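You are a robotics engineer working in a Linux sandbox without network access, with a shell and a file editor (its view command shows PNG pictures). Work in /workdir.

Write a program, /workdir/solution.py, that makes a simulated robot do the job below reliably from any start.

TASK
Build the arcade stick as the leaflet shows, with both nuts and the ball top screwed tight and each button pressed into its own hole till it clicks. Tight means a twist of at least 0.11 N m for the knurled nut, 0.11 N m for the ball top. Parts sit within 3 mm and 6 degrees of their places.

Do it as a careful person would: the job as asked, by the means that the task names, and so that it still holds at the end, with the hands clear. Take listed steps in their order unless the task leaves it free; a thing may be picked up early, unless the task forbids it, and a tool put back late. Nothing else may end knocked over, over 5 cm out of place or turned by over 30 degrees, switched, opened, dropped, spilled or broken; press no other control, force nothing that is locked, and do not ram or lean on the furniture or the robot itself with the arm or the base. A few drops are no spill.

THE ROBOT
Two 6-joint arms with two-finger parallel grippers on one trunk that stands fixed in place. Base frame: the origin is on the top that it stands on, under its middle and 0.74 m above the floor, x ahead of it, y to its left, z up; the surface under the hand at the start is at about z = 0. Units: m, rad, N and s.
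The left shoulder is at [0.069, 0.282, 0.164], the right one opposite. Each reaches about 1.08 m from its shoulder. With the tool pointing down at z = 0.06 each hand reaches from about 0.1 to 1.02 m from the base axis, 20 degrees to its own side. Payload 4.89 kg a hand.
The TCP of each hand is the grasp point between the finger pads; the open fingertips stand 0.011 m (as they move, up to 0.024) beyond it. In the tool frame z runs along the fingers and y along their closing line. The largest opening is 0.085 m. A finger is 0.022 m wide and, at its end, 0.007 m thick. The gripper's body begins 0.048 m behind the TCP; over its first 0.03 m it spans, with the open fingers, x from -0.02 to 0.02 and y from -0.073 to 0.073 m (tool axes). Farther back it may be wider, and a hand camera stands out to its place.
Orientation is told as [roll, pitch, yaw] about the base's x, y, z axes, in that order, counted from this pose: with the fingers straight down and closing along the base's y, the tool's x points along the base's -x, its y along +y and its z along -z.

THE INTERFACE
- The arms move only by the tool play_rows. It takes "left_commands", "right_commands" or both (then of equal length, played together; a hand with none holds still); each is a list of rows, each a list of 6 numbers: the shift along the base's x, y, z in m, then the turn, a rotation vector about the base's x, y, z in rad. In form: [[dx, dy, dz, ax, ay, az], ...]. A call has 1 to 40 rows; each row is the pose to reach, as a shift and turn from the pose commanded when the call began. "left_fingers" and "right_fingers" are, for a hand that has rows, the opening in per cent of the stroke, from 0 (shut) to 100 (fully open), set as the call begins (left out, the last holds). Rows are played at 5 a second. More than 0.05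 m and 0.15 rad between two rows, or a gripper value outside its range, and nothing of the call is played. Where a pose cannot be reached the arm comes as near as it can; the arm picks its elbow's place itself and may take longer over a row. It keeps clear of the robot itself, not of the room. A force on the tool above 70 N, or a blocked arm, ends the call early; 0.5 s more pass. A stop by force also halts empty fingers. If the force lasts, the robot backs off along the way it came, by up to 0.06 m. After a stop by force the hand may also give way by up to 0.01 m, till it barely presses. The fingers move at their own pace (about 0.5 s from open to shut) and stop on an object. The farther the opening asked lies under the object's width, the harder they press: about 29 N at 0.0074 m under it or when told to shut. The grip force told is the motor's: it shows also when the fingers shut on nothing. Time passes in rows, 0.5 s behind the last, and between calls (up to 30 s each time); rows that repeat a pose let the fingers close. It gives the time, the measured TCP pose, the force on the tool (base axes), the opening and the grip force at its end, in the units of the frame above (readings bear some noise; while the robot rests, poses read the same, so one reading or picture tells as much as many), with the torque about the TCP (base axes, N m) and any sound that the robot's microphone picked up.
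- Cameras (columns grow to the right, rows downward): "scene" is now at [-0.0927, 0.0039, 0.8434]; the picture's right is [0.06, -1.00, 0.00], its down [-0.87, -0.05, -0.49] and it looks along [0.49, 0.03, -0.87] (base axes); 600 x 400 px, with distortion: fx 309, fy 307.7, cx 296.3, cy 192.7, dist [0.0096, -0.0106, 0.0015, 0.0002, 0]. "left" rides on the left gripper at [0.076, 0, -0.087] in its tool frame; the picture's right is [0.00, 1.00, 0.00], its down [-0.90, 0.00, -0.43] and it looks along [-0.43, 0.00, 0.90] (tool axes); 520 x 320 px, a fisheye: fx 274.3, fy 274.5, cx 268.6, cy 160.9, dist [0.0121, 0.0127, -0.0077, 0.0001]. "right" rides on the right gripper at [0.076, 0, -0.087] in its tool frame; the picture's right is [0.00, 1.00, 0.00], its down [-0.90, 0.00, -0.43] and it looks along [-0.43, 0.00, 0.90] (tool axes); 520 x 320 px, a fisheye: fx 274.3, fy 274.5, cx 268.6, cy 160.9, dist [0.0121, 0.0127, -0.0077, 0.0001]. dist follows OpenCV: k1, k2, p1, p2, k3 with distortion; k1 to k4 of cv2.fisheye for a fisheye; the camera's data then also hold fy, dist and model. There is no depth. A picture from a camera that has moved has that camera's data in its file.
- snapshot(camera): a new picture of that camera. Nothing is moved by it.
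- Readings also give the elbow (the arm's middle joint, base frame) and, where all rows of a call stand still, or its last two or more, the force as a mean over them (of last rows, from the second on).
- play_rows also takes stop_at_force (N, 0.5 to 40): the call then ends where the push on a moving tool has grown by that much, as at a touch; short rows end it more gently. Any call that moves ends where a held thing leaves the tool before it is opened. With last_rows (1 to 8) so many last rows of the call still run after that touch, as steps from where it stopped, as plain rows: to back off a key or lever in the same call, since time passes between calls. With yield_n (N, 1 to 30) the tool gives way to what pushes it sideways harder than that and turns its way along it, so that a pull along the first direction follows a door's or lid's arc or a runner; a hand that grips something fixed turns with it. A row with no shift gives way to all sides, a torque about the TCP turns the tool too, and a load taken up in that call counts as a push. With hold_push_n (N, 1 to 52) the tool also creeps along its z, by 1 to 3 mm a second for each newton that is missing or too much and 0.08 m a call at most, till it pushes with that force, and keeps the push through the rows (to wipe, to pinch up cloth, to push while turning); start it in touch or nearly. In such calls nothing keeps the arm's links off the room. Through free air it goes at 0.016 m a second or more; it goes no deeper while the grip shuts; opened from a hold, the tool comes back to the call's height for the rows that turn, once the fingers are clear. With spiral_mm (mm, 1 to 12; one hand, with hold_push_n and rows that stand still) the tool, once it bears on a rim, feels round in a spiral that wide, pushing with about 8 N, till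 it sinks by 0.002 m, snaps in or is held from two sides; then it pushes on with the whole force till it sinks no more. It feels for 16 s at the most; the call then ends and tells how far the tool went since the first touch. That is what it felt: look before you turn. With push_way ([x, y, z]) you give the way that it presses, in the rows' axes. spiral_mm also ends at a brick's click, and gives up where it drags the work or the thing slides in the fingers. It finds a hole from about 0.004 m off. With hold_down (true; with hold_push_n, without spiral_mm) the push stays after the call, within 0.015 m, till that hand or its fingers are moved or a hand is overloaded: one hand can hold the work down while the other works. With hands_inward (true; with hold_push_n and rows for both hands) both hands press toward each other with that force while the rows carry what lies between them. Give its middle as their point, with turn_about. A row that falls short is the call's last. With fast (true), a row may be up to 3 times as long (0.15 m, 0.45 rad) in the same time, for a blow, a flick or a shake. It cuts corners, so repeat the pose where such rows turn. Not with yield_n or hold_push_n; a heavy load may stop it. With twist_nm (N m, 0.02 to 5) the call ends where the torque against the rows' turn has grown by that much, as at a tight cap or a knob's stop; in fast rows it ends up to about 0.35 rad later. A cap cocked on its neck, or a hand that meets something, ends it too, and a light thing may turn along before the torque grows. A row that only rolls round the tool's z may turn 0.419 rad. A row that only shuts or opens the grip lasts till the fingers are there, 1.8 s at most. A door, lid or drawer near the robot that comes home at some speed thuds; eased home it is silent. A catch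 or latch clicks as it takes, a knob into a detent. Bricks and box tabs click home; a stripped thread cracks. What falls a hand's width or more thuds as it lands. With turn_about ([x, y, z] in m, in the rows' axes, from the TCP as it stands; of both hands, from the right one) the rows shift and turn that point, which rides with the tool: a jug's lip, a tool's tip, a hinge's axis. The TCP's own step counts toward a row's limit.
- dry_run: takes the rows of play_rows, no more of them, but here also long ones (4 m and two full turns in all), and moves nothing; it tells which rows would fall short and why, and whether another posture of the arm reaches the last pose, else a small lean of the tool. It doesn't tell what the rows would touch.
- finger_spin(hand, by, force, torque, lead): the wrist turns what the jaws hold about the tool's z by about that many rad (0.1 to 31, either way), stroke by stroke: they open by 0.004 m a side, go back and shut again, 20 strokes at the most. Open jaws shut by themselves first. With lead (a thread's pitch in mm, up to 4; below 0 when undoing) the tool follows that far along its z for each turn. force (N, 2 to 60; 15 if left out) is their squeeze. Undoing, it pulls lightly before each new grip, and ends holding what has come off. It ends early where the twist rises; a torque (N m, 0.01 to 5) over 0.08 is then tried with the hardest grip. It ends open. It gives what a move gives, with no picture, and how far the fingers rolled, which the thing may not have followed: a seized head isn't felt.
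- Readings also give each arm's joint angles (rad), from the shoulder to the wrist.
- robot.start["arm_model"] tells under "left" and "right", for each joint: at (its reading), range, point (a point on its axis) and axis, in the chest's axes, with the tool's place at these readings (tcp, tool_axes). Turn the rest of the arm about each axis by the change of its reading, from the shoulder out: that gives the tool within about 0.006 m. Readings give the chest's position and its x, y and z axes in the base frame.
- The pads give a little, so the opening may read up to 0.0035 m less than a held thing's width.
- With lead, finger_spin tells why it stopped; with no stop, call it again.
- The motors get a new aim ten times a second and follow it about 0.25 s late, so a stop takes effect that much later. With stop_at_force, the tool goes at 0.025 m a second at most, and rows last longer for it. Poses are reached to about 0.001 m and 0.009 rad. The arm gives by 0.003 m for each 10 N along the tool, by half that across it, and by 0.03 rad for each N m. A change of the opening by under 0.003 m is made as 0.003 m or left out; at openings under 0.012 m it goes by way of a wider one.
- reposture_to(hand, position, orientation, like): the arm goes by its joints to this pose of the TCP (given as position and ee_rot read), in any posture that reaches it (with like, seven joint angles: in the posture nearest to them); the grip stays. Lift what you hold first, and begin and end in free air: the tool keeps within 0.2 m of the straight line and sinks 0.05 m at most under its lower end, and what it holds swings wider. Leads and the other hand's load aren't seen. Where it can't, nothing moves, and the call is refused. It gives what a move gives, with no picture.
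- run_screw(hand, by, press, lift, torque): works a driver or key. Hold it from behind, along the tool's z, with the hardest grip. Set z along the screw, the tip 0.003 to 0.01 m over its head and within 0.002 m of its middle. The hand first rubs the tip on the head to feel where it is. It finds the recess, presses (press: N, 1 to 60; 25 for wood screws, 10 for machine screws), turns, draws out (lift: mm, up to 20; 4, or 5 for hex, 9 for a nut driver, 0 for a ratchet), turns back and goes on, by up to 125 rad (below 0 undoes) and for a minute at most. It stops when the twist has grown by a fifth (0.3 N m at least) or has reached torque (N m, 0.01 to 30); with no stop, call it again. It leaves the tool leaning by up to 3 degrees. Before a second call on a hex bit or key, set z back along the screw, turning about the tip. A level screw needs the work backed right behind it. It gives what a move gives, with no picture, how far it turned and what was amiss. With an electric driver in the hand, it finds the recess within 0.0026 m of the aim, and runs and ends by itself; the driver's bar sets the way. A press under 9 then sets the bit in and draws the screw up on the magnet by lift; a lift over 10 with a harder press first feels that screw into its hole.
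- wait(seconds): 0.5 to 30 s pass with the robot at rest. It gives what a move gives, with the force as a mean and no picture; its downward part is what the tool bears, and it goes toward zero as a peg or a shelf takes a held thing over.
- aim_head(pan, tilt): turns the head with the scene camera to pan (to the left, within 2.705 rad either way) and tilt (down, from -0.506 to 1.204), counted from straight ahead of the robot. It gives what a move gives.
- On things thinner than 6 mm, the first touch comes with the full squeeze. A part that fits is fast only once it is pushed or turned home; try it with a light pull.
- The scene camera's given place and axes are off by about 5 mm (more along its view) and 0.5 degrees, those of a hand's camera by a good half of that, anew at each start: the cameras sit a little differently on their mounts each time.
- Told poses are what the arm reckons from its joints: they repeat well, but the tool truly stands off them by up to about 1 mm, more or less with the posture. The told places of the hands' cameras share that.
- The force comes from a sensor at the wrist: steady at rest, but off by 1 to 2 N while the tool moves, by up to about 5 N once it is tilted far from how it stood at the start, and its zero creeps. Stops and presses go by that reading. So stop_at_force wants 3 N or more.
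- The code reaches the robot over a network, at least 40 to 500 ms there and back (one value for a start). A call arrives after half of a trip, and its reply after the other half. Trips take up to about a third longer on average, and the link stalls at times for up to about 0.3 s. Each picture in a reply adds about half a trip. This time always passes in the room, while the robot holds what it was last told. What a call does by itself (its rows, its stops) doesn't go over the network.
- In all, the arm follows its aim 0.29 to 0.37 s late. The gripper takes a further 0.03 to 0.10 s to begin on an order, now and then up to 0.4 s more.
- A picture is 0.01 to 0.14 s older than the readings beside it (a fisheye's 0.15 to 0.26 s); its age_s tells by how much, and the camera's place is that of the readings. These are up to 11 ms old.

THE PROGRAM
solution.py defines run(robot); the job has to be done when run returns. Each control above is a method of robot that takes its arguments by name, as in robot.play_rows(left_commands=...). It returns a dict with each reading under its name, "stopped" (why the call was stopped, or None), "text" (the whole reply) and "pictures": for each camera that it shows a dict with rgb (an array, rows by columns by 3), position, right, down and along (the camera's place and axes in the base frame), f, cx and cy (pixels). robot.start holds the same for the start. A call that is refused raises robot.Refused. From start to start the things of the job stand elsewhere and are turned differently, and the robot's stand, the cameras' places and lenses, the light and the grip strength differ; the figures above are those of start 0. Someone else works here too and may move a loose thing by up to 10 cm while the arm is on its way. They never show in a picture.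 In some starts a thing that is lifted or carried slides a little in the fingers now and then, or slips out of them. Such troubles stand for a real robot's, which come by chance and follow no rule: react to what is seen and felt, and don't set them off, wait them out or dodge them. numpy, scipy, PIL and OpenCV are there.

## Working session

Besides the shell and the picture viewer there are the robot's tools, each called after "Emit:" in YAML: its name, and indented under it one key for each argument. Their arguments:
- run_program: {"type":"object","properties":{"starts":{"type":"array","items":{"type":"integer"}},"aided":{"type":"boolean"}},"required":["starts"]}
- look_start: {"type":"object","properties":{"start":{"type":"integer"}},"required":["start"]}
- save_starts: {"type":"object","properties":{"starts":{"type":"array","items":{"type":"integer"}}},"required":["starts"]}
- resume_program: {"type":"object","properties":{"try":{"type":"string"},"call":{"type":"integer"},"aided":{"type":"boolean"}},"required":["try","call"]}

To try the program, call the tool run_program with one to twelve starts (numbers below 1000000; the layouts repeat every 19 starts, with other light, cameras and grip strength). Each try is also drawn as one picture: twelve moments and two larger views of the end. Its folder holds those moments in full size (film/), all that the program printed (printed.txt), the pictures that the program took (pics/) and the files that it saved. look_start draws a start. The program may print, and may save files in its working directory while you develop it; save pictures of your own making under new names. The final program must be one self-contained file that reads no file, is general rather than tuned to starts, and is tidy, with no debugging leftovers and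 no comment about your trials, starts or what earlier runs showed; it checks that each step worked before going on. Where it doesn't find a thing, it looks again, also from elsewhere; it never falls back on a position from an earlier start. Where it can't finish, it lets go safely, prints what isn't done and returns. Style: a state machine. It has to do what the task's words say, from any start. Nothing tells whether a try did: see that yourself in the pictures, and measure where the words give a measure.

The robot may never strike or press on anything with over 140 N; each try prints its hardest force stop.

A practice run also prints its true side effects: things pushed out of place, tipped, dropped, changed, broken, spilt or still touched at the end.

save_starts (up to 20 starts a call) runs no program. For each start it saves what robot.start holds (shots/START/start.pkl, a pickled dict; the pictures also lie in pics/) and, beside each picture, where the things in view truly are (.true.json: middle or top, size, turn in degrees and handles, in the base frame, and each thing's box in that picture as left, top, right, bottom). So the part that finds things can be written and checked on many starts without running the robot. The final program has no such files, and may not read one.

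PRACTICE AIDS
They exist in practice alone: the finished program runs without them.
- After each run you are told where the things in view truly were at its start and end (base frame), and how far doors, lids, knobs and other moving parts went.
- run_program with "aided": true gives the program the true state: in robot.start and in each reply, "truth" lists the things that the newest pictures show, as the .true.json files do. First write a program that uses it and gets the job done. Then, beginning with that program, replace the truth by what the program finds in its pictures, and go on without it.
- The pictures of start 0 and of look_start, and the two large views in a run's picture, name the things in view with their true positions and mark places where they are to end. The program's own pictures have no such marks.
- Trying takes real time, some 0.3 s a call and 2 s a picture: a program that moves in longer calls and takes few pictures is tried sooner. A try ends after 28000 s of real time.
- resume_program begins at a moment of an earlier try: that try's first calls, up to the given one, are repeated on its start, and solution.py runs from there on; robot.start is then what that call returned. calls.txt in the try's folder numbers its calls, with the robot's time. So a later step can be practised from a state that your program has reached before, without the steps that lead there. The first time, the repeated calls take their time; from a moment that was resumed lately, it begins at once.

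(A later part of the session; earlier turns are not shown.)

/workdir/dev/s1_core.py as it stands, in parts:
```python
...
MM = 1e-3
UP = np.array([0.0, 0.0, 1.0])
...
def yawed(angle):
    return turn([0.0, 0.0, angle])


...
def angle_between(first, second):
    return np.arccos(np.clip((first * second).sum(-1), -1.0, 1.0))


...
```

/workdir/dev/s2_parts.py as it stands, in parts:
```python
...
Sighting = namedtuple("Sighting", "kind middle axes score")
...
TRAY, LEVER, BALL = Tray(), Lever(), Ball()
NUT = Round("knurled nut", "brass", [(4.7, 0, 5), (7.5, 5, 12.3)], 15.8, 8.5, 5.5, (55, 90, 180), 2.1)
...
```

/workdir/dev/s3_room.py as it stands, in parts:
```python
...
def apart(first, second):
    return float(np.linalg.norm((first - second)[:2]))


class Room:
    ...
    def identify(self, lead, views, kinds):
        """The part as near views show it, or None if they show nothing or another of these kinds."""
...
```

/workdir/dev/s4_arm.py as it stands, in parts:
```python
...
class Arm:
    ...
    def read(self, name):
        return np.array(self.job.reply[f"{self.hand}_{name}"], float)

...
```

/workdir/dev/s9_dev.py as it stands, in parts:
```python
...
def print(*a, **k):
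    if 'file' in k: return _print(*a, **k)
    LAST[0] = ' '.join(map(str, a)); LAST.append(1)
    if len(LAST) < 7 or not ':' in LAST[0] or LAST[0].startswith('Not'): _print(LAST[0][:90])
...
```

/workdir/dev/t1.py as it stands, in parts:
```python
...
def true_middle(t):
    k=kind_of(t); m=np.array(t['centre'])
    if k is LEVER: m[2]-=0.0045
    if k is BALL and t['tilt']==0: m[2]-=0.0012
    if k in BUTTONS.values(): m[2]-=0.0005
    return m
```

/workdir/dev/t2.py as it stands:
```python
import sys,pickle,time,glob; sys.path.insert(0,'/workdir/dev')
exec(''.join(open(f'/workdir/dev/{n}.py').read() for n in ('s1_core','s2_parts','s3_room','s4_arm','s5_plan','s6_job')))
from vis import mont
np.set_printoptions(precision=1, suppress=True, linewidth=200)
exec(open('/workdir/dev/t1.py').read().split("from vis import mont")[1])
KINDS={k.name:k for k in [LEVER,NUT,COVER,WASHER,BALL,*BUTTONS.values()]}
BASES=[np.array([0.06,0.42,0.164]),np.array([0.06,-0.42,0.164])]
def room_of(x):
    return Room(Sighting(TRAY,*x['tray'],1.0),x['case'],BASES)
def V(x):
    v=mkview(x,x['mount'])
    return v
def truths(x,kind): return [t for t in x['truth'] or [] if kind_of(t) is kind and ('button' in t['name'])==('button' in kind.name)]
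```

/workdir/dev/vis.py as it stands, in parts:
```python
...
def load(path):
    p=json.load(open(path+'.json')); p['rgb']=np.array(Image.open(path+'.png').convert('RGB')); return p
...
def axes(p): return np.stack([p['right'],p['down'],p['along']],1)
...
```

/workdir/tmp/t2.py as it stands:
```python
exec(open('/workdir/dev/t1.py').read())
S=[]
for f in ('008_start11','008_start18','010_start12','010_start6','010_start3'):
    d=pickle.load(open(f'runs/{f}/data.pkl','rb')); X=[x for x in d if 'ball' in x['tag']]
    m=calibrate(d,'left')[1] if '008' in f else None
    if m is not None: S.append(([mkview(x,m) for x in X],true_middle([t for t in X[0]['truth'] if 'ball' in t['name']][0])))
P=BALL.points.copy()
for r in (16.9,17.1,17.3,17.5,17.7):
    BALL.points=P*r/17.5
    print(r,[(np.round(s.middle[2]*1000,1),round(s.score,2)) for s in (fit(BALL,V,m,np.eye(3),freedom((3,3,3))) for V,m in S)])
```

```bash
cd /workdir; cat > /tmp/t3.py <<'E'
exec(open('/workdir/dev/t2.py').read())
import collections
res=collections.defaultdict(list); rng=np.random.default_rng(0)
for r in sorted(glob.glob('runs/01[12]_start*')):
    d=pickle.load(open(r+'/data.pkl','rb')); done=set()
    for i,x in enumerate(d[:-1]):
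        if x['tag']=='find' and d[i+1]['tag']=='find' and (i+2>=len(d) or d[i+2]['tag']!='find'):
            kind=KINDS[x['kind']]; room=room_of(x); vs=[V(x),V(d[i+1])]; tip=d[i+1]['pos']-0.08*d[i+1]['att'][:,2]
            T=[t for t in truths(d[i+1],kind) if apart(np.array(t['centre']),tip)<0.025]
            if not T or (kind.name,tuple(T[0]['centre'][:1])) in done: continue
            done.add((kind.name,tuple(T[0]['centre'][:1])))
            m=true_middle(T[0]); t0=time.time()
            s=room.identify(Sighting(kind,m+rng.normal(0,1.5*MM,3)*[1,1,0],yawed(math.radians(T[0]['yaw'])) if kind is LEVER else np.eye(3),0.5),vs,list(KINDS.values()))
            tilt=None if s is None else math.degrees(angle_between(s.axes[:,2],UP))
            if s is None or s.score<0.55 or apart(s.middle,m)>1.6*MM or (kind is not BALL and abs(tilt-T[0]['tilt'])>10) or (kind is NUT and T[0]['tilt']>5):
                print(r[5:],i+1,kind.name,T[0]['tilt'],None if s is None else '%.0f %.2f %s'%(tilt,s.score,(s.middle-m)/MM))
            if s: res[kind.name].append((s.score,time.time()-t0))
for k,v in res.items(): print(k,len(v),np.percentile(np.array(v)[:,0]*100,[0,20,50]),np.array(v)[:,1].max().round(1))
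E
python3 /tmp/t3.py
```

```text
011_start3 41 shaft cover 0 0 0.49 [ 0.3 -0.1  0.4]
012_start11 31 knurled nut 90 90 0.59 [ 0.5  0.7 -0.5]
012_start11 35 knurled nut 53 55 0.84 [ 0.8  0.3 -0.4]
012_start12 32 knurled nut 0 0 0.46 [-1.3  0.2 -0.9]
012_start14 41 shaft cover 0 0 0.45 [0.9 0.4 0.4]
012_start4 36 knurled nut 180 180 0.79 [ 0.6  0.  -0.6]
012_start4 39 knurled nut 180 180 0.76 [ 1.1 -0.  -0.6]
012_start4 43 knurled nut 90 90 0.69 [ 0.3  0.2 -0.3]
lever unit 10 [78.2 81.2 85. ] 0.0
knurled nut 29 [46.1 69.1 78.5] 0.5
shaft cover 14 [44.5 62.2 75.1] 0.5
dust washer 7 [79.1 83.8 92.9] 0.5
ball top 15 [71.9 80.2 88.1] 0.5
red button 8 [78.3 80.9 84.1] 0.3
yellow button 6 [77.5 78.1 82.7] 0.2
green button 6 [75.5 81.3 83.2] 0.2
start button 7 [77.2 84.2 85.3] 0.5
orange button 3 [72.1 73.3 75.1] 0.2
blue button 3 [80.4 81.4 83. ] 0.2
white button 6 [56.8 67.6 74.5] 0.2
```

```bash
cd /workdir; wc -l dev/s*.py; cat dev/build.sh; cat dev/s1_core.py
```

```text
  299 dev/s1_core.py
  236 dev/s2_parts.py
  260 dev/s3_room.py
  214 dev/s4_arm.py
  177 dev/s5_plan.py
  536 dev/s6_job.py
   85 dev/s9_dev.py
 1807 total
#!/bin/sh
# build.sh            -> final;  build.sh dev "nospin=True" -> with logging
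cd /workdir; cat dev/s1_core.py dev/s2_parts.py dev/s3_room.py dev/s4_arm.py dev/s5_plan.py dev/s6_job.py > solution.py
if [ "$1" = dev ]; then sed "s/^#OPT/OPT.update($2)/" dev/s9_dev.py >> solution.py; fi
python3 -m py_compile solution.py
"""Builds the arcade stick: lever unit, nuts, shaft cover, dust washer, ball top, buttons."""
import functools
import itertools
import math
from collections import namedtuple

import cv2
import numpy as np
from scipy.optimize import least_squares
from scipy.spatial.transform import Rotation

MM = 1e-3
UP = np.array([0.0, 0.0, 1.0])
HANDS = ("left", "right")
SIDE = {"left": 1.0, "right": -1.0}

# The gripper. A hand's attitude is its turn from "fingers down, closing along y".
TOOL_AXES = np.diag([-1.0, 1.0, -1.0])
CAMERA_AT = np.array([-0.076, 0.0, 0.087])
STROKE = 0.085


class Trouble(Exception):
    """A step did not work as planned."""


def turn(vector):
    return Rotation.from_rotvec(vector).as_matrix()


def turn_vector(matrix):
    return Rotation.from_matrix(matrix).as_rotvec()


def yawed(angle):
    return turn([0.0, 0.0, angle])


def wrap(angle, period=2 * math.pi):
    return (angle + period / 2) % period - period / 2


def unit(vector):
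    return vector / np.maximum(np.linalg.norm(vector, axis=-1, keepdims=True), 1e-12)


def heading(angle):
    angle = np.asarray(angle, float)
    return np.stack([np.cos(angle), np.sin(angle), np.zeros_like(angle)], -1)


def at_height(point, z):
    return np.array([point[0], point[1], z])


def upright_axes(axis):
    """Axes whose third one is `axis`, by the shortest turn from the base's."""
    pivot = np.cross(UP, axis)
    return turn((unit(pivot) if pivot.any() else np.eye(3)[0]) * angle_between(UP, axis))


def angle_between(first, second):
    return np.arccos(np.clip((first * second).sum(-1), -1.0, 1.0))


def leaning(yaw, tilt):
    """The attitude whose back leans toward the heading `yaw`, with the camera on its upper side."""
    return yawed(yaw) @ turn([0.0, tilt, 0.0])


def circle(radius, z, count=40):
    return radius * heading(np.arange(count) * 2 * math.pi / count) + z * UP


def tip_depth(opening):
    """How far the fingertips stand beyond the TCP at this opening."""
    return math.sqrt(0.057 ** 2 - (opening / 2 - 0.0055) ** 2) - 0.0325


def finger_points(opening, side):
    """Points on the faces of one finger and its links, from the TCP in the hand's axes."""
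    levels = ((0, 11, 7), (6, 11, 13), (14, 11, 13), (24, 11, 13), (36, 11, 15), (42, 14, 36), (56, 19, 38))
    return np.array([(x * half * MM, side * (opening / 2 + y * thickness * MM), rise * MM - tip_depth(opening))
                     for rise, half, thickness in levels for x in (-1, -0.5, 0, 0.5, 1) for y in (0, 0.5, 1)])


@functools.lru_cache(maxsize=32)
def hand_points(opening):
    """Points on the fingers, the gripper's body, the wrist and the camera."""
    body = [(x, y, 0.048) for x in (-0.02, 0.02) for y in np.linspace(-0.073, 0.073, 9)]
    camera = [(x, y, z) for x, z in ((-0.052, 0.075), (-0.076, 0.075), (-0.100, 0.075), (-0.112, 0.11))
              for y in (-0.024, 0, 0.024)]
    return np.vstack([finger_points(opening, 1), finger_points(opening, -1), body, camera,
                      circle(0.040, 0.08, 12), circle(0.045, 0.12, 12), circle(0.050, 0.17, 12)])


# ---------------------------------------------------------------- cameras

class View:
    """A picture with its camera; `mount` is the measured error of the camera's mounting."""

    def __init__(self, picture, mount=None):
        self.picture = picture
        self.rgb = np.asarray(picture["rgb"], np.float32)
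        self.free = np.ones(self.rgb.shape[:2], np.float32)
        axes = np.stack([picture["right"], picture["down"], picture["along"]], 1)
        self.axes = Rotation.from_matrix(axes).as_matrix()
        self.eye = np.array(picture["position"], float)
        if mount is not None:
            self.eye = self.eye + self.axes @ mount[:3]
            self.axes = self.axes @ turn(mount[3:])
        self.focal = np.array([picture["f"], picture.get("fy", picture["f"])])
        self.centre = np.array([picture["cx"], picture["cy"]])
        self.dist = np.array(picture.get("dist", [0.0] * 5))
        self.fisheye = picture.get("model") == "fisheye"

    def _bend(self, square):
        k = self.dist
        if self.fisheye:
            return 1 + square * (k[0] + square * (k[1] + square * (k[2] + square * k[3])))
        return 1 + square * (k[0] + square * (k[1] + square * k[4]))

    def pixels(self, points):
        local = (np.asarray(points, float) - self.eye) @ self.axes
        radius = np.maximum(np.hypot(local[..., 0], local[..., 1]), 1e-12)
        angle = np.minimum(np.arctan2(radius, local[..., 2]), 1.35 if self.fisheye else 1.05)
        reach = angle if self.fisheye else np.tan(angle)
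        scale = reach * self._bend(reach * reach) / radius
        return local[..., :2] * scale[..., None] * self.focal + self.centre

    def rays(self, pixels):
        flat = (np.asarray(pixels, float) - self.centre) / self.focal
        bent = np.maximum(np.linalg.norm(flat, axis=-1), 1e-12)
        reach = bent
        for _ in range(6):
            reach = bent / self._bend(reach * reach)
        angle = reach if self.fisheye else np.arctan(reach)
        local = np.concatenate([flat * (np.sin(angle) / bent)[..., None], np.cos(angle)[..., None]], -1)
        return local @ self.axes.T

    def on_plane(self, pixels, z):
        rays = self.rays(pixels)
        return self.eye + rays * ((z - self.eye[2]) / np.minimum(rays[..., 2], -1e-3))[..., None]

    def inside(self, pixels, margin=2):
        rows, columns = self.rgb.shape[:2]
        return ((pixels[..., 0] >= margin) & (pixels[..., 0] <= columns - 1 - margin)
                & (pixels[..., 1] >= margin) & (pixels[..., 1] <= rows - 1 - margin))

    def shows(self, pixels):
        """Whether the pixels are in the picture and not on the fingers."""
        return self.inside(pixels) & (sample(self.free, pixels) > 0.99)

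    def mask(self, points):
        cv2.fillConvexPoly(self.free, cv2.convexHull(self.pixels(points).round().astype(np.int32)), 0)

    def grey(self):
        return self.rgb.mean(2)

    def plan_view(self, image, middle, half, step):
        """`image` laid onto the level plane through `middle`: rows run along x, columns along y."""
        x = middle[0] + np.arange(-half[0], half[0] + step / 2, step)
        y = middle[1] + np.arange(-half[1], half[1] + step / 2, step)
        points = np.stack(np.broadcast_arrays(x[:, None], y[None, :], middle[2]), -1)
        pixels = self.pixels(points)
        return sample(image, pixels), points, pixels


def sample(image, pixels):
    """The image's values at these pixels, interpolated."""
    grid = pixels.reshape(-1, pixels.shape[-2] if pixels.ndim > 1 else 1, 2).astype(np.float32)
    values = cv2.remap(image, grid, None, cv2.INTER_LINEAR, borderMode=cv2.BORDER_REPLICATE)
    return values.reshape(pixels.shape[:-1] + image.shape[2:])


# ---------------------------------------------------------------- the case

PANEL_Z = 0.053
CASE_HALF = np.array([0.130, 0.085])
HOLES = {"green": (22, 8), "yellow": (59, 20), "red": (96, 16), "start": (-4, 58),
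         "white": (22, -31), "blue": (59, -19), "orange": (96, -23)}
RING = {name: (15.2 if name == "start" else 18.2) * MM for name in HOLES}
WELL = np.array([-62.0, -8.0]) * MM
WELL_HALF = 25.4 * MM
STUD_REACH = 40 * MM
STUD_HEIGHT = 9 * MM


def placed(pose, local, lift=0.0):
    """Points of a level frame (x, y, z, yaw) in the base frame."""
    local = np.asarray(local, float)
    return (pose[:3] + lift * UP + local[..., :1] * heading(pose[3])
            + local[..., 1:2] * heading(pose[3] + math.pi / 2))


def localised(pose, points):
    return (points - pose[:3]) @ yawed(pose[3])[:, :2]


def hole(name):
    return np.array(HOLES[name]) * MM


def panel_outline(filled, with_well):
    """Rows of point, outward normal, middle, reach, roundness and fullness for the panel's dark marks."""
    around = heading(np.arange(48) * math.pi / 24)[:, :2]
    marks = [(hole(name) + around * RING[name], around, [*hole(name), RING[name], 1, name in filled])
             for name in HOLES if name != "white" or name not in filled]
    along = np.linspace(-0.021, 0.021, 16)[:, None]
    for normal in heading(np.arange(4) * math.pi / 2)[:, :2] if with_well else ():
        points = WELL + normal * WELL_HALF + along * [-normal[1], normal[0]]
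        marks.append((points, np.tile(normal, (16, 1)), [*WELL, WELL_HALF, 0, 0]))
    return np.vstack([np.column_stack([points, normals, np.tile(rest, (len(points), 1))])
                      for points, normals, rest in marks])


def panel_edges(view, pose, outline, span):
    """Pixels where the marks' edges are seen, each with its row of the outline."""
    offsets = np.linspace(-span, span, 41)
    pixels = view.pixels(placed(pose, outline[:, None, :2] + offsets[None, :, None] * outline[:, None, 2:4]))
    profile = sample(view.rgb.min(2), pixels)
    facing = ((localised(pose, view.eye) - outline[:, :2]) * outline[:, 2:4]).sum(1) > 0
    seen = view.shows(pixels).all(1) & (facing | (outline[:, 8] == 0))
    bright = profile[:, -6:].mean(1)
    dark = profile[:, 8:12].mean(1) if span < 0.003 else 0.35 * bright
    below = profile < ((bright + dark) / 2)[:, None]
    last = 40 - np.argmax(below[:, ::-1], 1)
    level = np.percentile(bright[seen], 75) if seen.any() else 0.0
    good = np.flatnonzero(seen & below.any(1) & (last < 35) & (dark < 0.6 * bright) & (bright > 0.65 * level)
                          & (profile[:, -6:].min(1) > 0.85 * bright))
    last = last[good]
    share = ((bright + dark)[good] / 2 - profile[good, last]) / (profile[good, last + 1] - profile[good, last])
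    return pixels[good, last] * (1 - share[:, None]) + pixels[good, last + 1] * share[:, None], outline[good]


def panel_misses(view, pose, pixels, outline):
    """How far (mm) the seen edges lie from the marks."""
    off = localised(pose, view.on_plane(pixels, pose[2])) - outline[:, 4:6]
    reach = np.where(outline[:, 7] > 0, np.linalg.norm(off, axis=1), (off * outline[:, 2:4]).sum(1))
    return (reach - outline[:, 6]) / MM


def fit_panel(view, pose, outline, free_height=False):
    """Refines the case's pose in one view; also gives the edge points that agree with it."""
    free = np.eye(4)[[0, 1, 2, 3] if free_height else [0, 1, 3]]
    for span in (0.007, 0.005, 0.0025, 0.0025):
        edges = panel_edges(view, pose, outline, span)
        result = least_squares(lambda x: np.r_[panel_misses(view, pose + x @ free, *edges), 10 * x],
                               np.zeros(len(free)), loss="cauchy", f_scale=span * 120, x_scale=MM)
        pose = pose + result.x @ free
    good = np.abs(result.fun[:-len(free)]) < (0.8 if free_height else 0.45)
    return pose, (edges[0][good], edges[1][good])


def fit_mount(pictures, edges, pose):
    """The case's pose and the camera's mounting error that suit all views, and the typical miss (mm)."""
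    def shifted(x):
        return np.array([pose[0] + x[0], pose[1] + x[1], PANEL_Z, pose[3] + x[2]])

    def misses(x):
        return np.concatenate([panel_misses(View(picture, x[3:]), shifted(x), *edge)
                               for picture, edge in zip(pictures, edges)] + [20 * x])

    result = least_squares(misses, np.zeros(9), loss="soft_l1", f_scale=0.3, x_scale=MM)
    return shifted(result.x), result.x[3:], float(np.median(np.abs(result.fun)))


def search_panel(view, filled, with_well, middle, half):
    """The case's rough pose, by matching the pattern of its holes in a plan view."""
    step = 2.5 * MM
    flat, points, _ = view.plan_view(view.rgb.min(2), at_height(middle, PANEL_Z), half, step)
    flat = np.log(flat + 25.0)
    grid = np.arange(-56, 57) * step
    grid = np.stack(np.broadcast_arrays(grid[:, None], grid[None, :], 0.0), -1)
    best = (-1.0, None)
    for yaw in np.radians(np.arange(0, 360, 3)):
        local = grid @ yawed(yaw)[:, :2]
        used = (np.abs(local[..., 0]) < 0.122) & (local[..., 1] > -0.055) & (local[..., 1] < 0.079)
        dark = np.zeros_like(used)
        for name in HOLES:
            distance = np.linalg.norm(local - hole(name), axis=-1)
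            if name != "white" or name not in filled:
                dark |= distance < RING[name]
            else:
                used &= distance > RING[name] + 0.003
        if with_well:
            dark |= np.abs(local - WELL).max(-1) < WELL_HALF
        else:
            used &= (np.abs(local - WELL) > [0.035, 0.055]).any(-1)
        weight = used.astype(np.float32)
        pattern = (weight * (dark[used].mean() - dark)).astype(np.float32)
        total, power, match = (cv2.matchTemplate(image, kernel, cv2.TM_CCORR) for image, kernel in
                               ((flat, weight), (flat * flat, weight), (flat, pattern)))
        spread = np.maximum(power - total ** 2 / weight.sum(), 0.02 * weight.sum())
        score = match / np.sqrt(spread * (pattern ** 2).sum())
        row, column = np.unravel_index(score.argmax(), score.shape)
        if score[row, column] > best[0]:
            best = (score[row, column], np.r_[points[row + 56, column + 56], wrap(yaw)])
    return best
```

```bash
cd /workdir; cat dev/s2_parts.py
```

```text
# ---------------------------------------------------------------- parts and how they look

Sighting = namedtuple("Sighting", "kind middle axes score")

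# Per colour: the mix of red, green and blue in which its edges are sought, and its hues (degrees).
COLOURS = {"red": ((1, -0.5, -0.5), (-14, 9)), "orange": ((1, -0.2, -0.8), (11, 32)),
           "yellow": ((0.5, 0.5, -1), (36, 64)), "brass": ((0.6, 0.4, -1), (28, 64)),
           "green": ((-0.7, 1, -0.3), (105, 158)), "teal": ((-1, 0.5, 0.5), (163, 198)),
           "blue": ((-0.6, -0.4, 1), (208, 245)), "white": ((0.2, 0.2, 0.6), None),
           "black": ((-0.33, -0.33, -0.33), None), "grey": ((0.33, 0.33, 0.33), None)}


def tint(rgb, colour):
    """How much each pixel is of this colour: 0 to 1 for a hue, a logarithm for black and white."""
    mix, hues = COLOURS[colour]
    if hues is None:
        return np.sign(mix[0]) * np.log(rgb @ np.abs(mix) + 15)
    hue, saturation, value = cv2.split(cv2.cvtColor(rgb, cv2.COLOR_RGB2HSV))
    within = (hues[1] - hues[0]) / 2 - np.abs(wrap(hue - sum(hues) / 2, 360))
    return np.clip(within / 4 + 0.5, 0, 1) * np.clip((saturation * value / (value + 12) - 0.28) / 0.15, 0, 1)


def loop_outline(view, points, order, keep=True, count=48):
    """Evenly spread points of a closed line, with their outward normals in the picture."""
    pixels, following = view.pixels(points), np.roll(order, -1)
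    sides = pixels[following] - pixels[order]
    lengths = np.linalg.norm(sides, axis=1) * keep + 1e-9
    marks = (np.arange(count) + 0.5) / count * lengths.sum()
    side = np.searchsorted(lengths.cumsum(), marks)
    share = ((lengths.cumsum()[side] - marks) / lengths[side])[:, None]
    normals = unit(sides[side, ::-1] * [1, -1])
    normals *= np.sign(((pixels[order[side]] - pixels.mean(0)) * normals).sum())
    return points[order[side]] * share + points[following[side]] * (1 - share), normals


def rectangle(half_x, half_y, z):
    """Points along a rectangle, and for each whether the side that begins there is clear of the corners."""
    corners = np.array([[half_x, half_y, z], [-half_x, half_y, z], [-half_x, -half_y, z], [half_x, -half_y, z]])
    points = np.vstack([np.linspace(a + 0.006 * unit(b - a), b - 0.006 * unit(b - a), 16)
                        for a, b in zip(corners, np.roll(corners, -1, 0))])
    return points, np.arange(64) % 16 < 15


class Round:
    """A kind of round part. In mm: its cylinders (radius, from, to) over its foot, its width between the
    pads, the level at which they hold it, how far the fingertips reach past that, and the radius of a bore
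    that shows dark. `tilts` are those, in degrees, at which it rests when it has toppled."""

    span = 0.014

    def __init__(self, name, colour, steps, width, level, reach, tilts=(), bore=0):
        steps = np.array(steps) * MM
        self.name, self.colour, self.tilts, self.bore = name, colour, np.radians(tilts), bore * MM
        self.radius, self.foot = steps[:, 0].max(), steps[:, 2].max() / 2
        self.width, self.level, self.reach = width * MM, level * MM - self.foot, reach * MM
        self.points = np.vstack([circle(step[0], z - self.foot) for step in steps for z in step[1:]])
        self.steps = np.arange(len(self.points)) // 80
        self.blocks = [self.points]

    def rest(self, axis):
        """How high the middle lies over the floor."""
        return -(self.points @ upright_axes(axis)[2]).min()

    def outline(self, view, middle, axes):
        """Points on the edges that the view should show, their normals and the sense of each edge."""
        points = middle + self.points @ axes.T
        order = cv2.convexHull(view.pixels(points).astype(np.float32), returnPoints=False)[:, 0]
        loops = [loop_outline(view, points, order, self.steps[order] == self.steps[np.roll(order, -1)])]
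        facing = unit(view.eye - middle) @ axes[:, 2]
        if self.bore and abs(facing) > 0.5:
            mouth = circle(self.bore, math.copysign(self.foot, facing))
            loops.append(loop_outline(view, middle + mouth @ axes.T, np.arange(40), count=20))
        points, normals = (np.vstack(part) for part in zip(*loops))
        return points, normals, np.where(np.arange(len(points)) < 48, 1.0, -1.0)


class Ball(Round):
    """The ball top; it stands on a small flat around its threaded hole."""

    def __init__(self):
        super().__init__("ball top", "red", [(17.3, 0, 30.4)], 34.2, 15.2, 10)
        self.points = np.vstack([circle(self.radius * math.cos(a), self.radius * math.sin(a))
                                 for a in np.linspace(-1.5, 1.5, 21)])
        self.steps, self.blocks = np.zeros(len(self.points)), [self.points]

    def rest(self, axis):
        return self.foot if axis[2] > 0.9 else 17 * MM


class Lever:
    """The lever unit; its middle is that of its plate's top, and the plate's holes lie along its y."""

    name, colour, half = "lever unit", "grey", np.array([0.028, 0.050])
    span, radius, foot, tip, width, level, reach = 0.045, 0.030, 0.032, 0.0415, 0.0088, 0.015, 0.012
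    points = np.vstack([rectangle(*half, 0.0)[0], rectangle(0.022, 0.022, -foot)[0]])
    blocks, tilts = [points, circle(0.0045, tip)], ()

    def rest(self, axis):
        return self.foot

    def outline(self, view, middle, axes):
        points, keep = rectangle(*self.half, 0.0)
        loops = [loop_outline(view, middle + points @ axes.T, np.arange(64), keep)]
        for reach in (-STUD_REACH, STUD_REACH):
            points = middle + (circle(3 * MM, 0.0) + [0.0, reach, 0.0]) @ axes.T
            loops.append(loop_outline(view, points, np.arange(40), count=12))
        return (*(np.vstack(part) for part in zip(*loops)), np.r_[np.zeros(48), -np.ones(24)])


class Tray:
    """The tray, seen by the inner edge of its dark rim; its long side lies along its y."""

    colour, half, floor, rim, rim_width = "grey", np.array([0.150, 0.360]), 0.0052, 0.0115, 0.0045
    pedestal = np.array([0.010, 0.300, 0.017])
    pegs = ((0.010, 0.300, 0.011, 0.017), (0.010, 0.300, 0.006, 0.022),
            (-0.070, 0.305, 0.004, 0.018), (0.094, 0.300, 0.007, 0.018))

    def outline(self, view, middle, axes):
        inner = self.half - self.rim_width
        points, keep = rectangle(*inner, self.floor)
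        eye = (view.eye - middle) @ axes
        points[((np.abs(points[:, :2]) >= inner) & (eye[:2] / points[:, :2] > 1)).any(1), 2] = self.rim
        points, normals = loop_outline(view, middle + points @ axes.T, np.arange(64), keep, 160)
        return points, normals, np.ones(160)


TRAY, LEVER, BALL = Tray(), Lever(), Ball()
NUT = Round("knurled nut", "brass", [(4.7, 0, 5), (7.5, 5, 12.3)], 15.8, 8.5, 5.5, (55, 90, 180), 2.1)
COVER = Round("shaft cover", "black", [(6.1, 0, 30.4)], 12.7, 22, 5, (90,))
WASHER = Round("dust washer", "black", [(18.8, 0, 2)], 37.7, 1, 4.5)
BUTTONS = {name: Round(f"{name} button", name, [(13.5, 0, 20.3), (16.6, 20.3, 22.2), (12.4, 22.2, 26)],
                       33.1, 21, 4, (81, 180)) for name in HOLES if name != "start"}
BUTTONS["start"] = Round("start button", "black", [(10.8, 0, 20.2), (13.5, 20.2, 22.2), (9.5, 22.2, 26)],
                         27.1, 21, 4, (82, 180))


def freedom(shift, twist=(0, 0, 0), axes=np.eye(3)):
    """The moves that a fit may make: rows of shift (mm) and twist (degrees) along the given axes."""
    moves = np.kron(np.eye(2), axes.T) * np.r_[np.array(shift) * MM, np.radians(twist)][:, None]
    return moves[moves.any(1)]


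def find_edges(view, colour, pixels, normals, signs, span):
    """How far along each normal the edge lies and how clear it is. Sign 0 takes an edge of either sense."""
    offsets = np.arange(-span - 3.5, span + 3.6, 0.5)
    along = normals[:, ::-1] * [0.6, -0.6]
    lines = pixels[:, None] + offsets[None, :, None] * normals[:, None]
    rgb = sum(sample(view.rgb, lines + k * along[:, None]) for k in (-1, 0, 1)) / 3
    profile = rgb @ np.array(COLOURS[colour][0])
    fall = profile[:, :-4] - profile[:, 4:]
    fall = np.where(signs[:, None] == 0, 2.5 * np.abs(fall), signs[:, None] * fall)
    best = 5 + np.argmax(fall[:, 5:-5] * (1 - 0.4 * (offsets[7:-7] / span) ** 2), 1)
    rows = np.arange(len(best))
    inner, before, peak, after, outer = (fall[rows, best + k] for k in (-5, -1, 0, 1, 5))
    fine = np.clip(0.25 * (before - after) / np.minimum(before - 2 * peak + after, -1e-6), -0.5, 0.5)
    contrast = (peak - np.maximum(inner + outer, 0) / 2) / (rgb[rows, best + 2].max(1) + 20)
    return offsets[best + 2] + fine, np.clip((contrast - 0.04) / 0.10, 0, 1)


def fit(kind, views, middle, axes, moves, spans=(5, 3, 2, 2)):
    """Moves a part's outline onto the edges in the views. The score is the share of it that agrees."""
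    total = np.zeros(len(moves))
    for span in spans:
        slopes, misses, weights, shown = [], [], [], []
        for view in views:
            points, normals, signs = kind.outline(view, middle, axes)
            pixels = view.pixels(points)
            miss, clear = find_edges(view, kind.colour, pixels, normals, signs, span)
            slope = ((view.pixels(points[:, None] + 1e-5 * np.eye(3)) - pixels[:, None]) * normals[:, None]).sum(2) / 1e-5
            slopes.append(np.hstack([slope, np.cross(points - middle, slope)]) @ moves.T)
            shown.append(view.shows(pixels))
            misses.append(miss)
            weights.append(clear * shown[-1])
        slopes, misses, weights, shown = (np.concatenate(part) for part in (slopes, misses, weights, shown))
        step = np.zeros(len(moves))
        for _ in range(5):
            pull = slopes.T * weights / (1 + ((misses - slopes @ step) / (0.3 * span)) ** 2)
            step = np.linalg.solve(pull @ slopes + np.eye(len(moves)), pull @ misses - total)
        total += step
        middle, axes = middle + (step @ moves)[:3], turn((step @ moves)[3:]) @ axes
    agreeing = weights * np.exp(-((misses - slopes @ step) / 0.9) ** 2)
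    return Sighting(kind, middle, axes, agreeing.sum() / max(shown.sum(), 0.7 * len(shown)))


def blobs(image, sigma):
    """The strength of round bright spots of about this size (pixels); ridges and edges give none."""
    smooth = cv2.GaussianBlur(image.astype(np.float32), (0, 0), sigma)
    xx, yy, xy = (cv2.Sobel(smooth, cv2.CV_32F, *order) / 4 for order in ((2, 0), (0, 2), (1, 1)))
    return -sigma ** 2 * ((xx + yy) / 2 + np.hypot((xx - yy) / 2, xy))


def peaks(image, reach, least, count):
    """Rows and columns of the highest local maxima."""
    rows, columns = np.nonzero((image > least) & (image >= cv2.dilate(image, np.ones((2 * reach + 1,) * 2))))
    best = np.argsort(-image[rows, columns])[:count]
    return list(zip(rows[best], columns[best]))


def search_tray(view):
    """The tray's pose in a far view, by the dark line of its rim."""
    step = 3 * MM
    flat, points, _ = view.plan_view(view.grey(), [0.4, 0.0, TRAY.rim], (0.45, 0.7), step)
    lines = np.minimum(cv2.morphologyEx(np.log(flat + 15), cv2.MORPH_BLACKHAT, np.ones((7, 7))), 0.5)
    best = (-1.0, None, None)
    for yaw in np.radians(np.arange(-15, 15.1, 1.0)):
        corners = (TRAY.half - TRAY.rim_width / 2) * [[1, 1], [-1, 1], [-1, -1], [1, -1]] @ yawed(yaw)[:2, :2].T
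        pattern = np.zeros((171, 281), np.float32)
        cv2.polylines(pattern, [(corners[:, ::-1] / step + [140, 85]).round().astype(np.int32)], True, 1.0)
        score = cv2.matchTemplate(cv2.blur(lines, (2, 2), anchor=(0, 0)), pattern / pattern.sum(), cv2.TM_CCORR)
        row, column = np.unravel_index(score.argmax(), score.shape)
        if score[row, column] > best[0]:
            best = (score[row, column], at_height(points[row + 85, column + 140], 0.0), yawed(yaw))
    return fit(TRAY, [view], best[1], best[2], freedom((5, 5, 0), (0, 0, 2)), (2, 2))


def ball_hole(view, middle):
    """The direction from the ball's middle to its threaded hole, if this view shows it, and how clearly."""
    toward = unit(view.eye - middle)
    grid = np.arange(-40, 41) * math.radians(2.0)
    turns = np.stack(np.broadcast_arrays(grid[:, None], grid[None, :], 0.0), -1).reshape(-1, 3)
    frames = upright_axes(toward) @ turn(turns[np.linalg.norm(turns, axis=1) < 1.2])

    def redness(radius):
        ring = unit(circle(radius, 17 * MM, 12))
        pixels = view.pixels(middle + 17 * MM * np.einsum("kij,nj->kni", frames, ring))
        rgb = sample(view.rgb, pixels)
        return np.log(rgb[..., 0] + 8), tint(rgb, "red") * view.shows(pixels)

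    around, red = redness(5 * MM)
    inner = np.hstack([redness(1 * MM)[0], redness(2.2 * MM)[0]])
    depth = (np.percentile(around, 25, axis=1) - inner.mean(1)) * (red.mean(1) > 0.6)
    best = depth > depth.max() - 0.1 * abs(depth.max()) - 1e-9
    best &= angle_between(frames[:, :, 2], frames[depth.argmax(), :, 2]) < 0.2
    return unit(frames[best, :, 2].mean(0)), float(depth.max())
```

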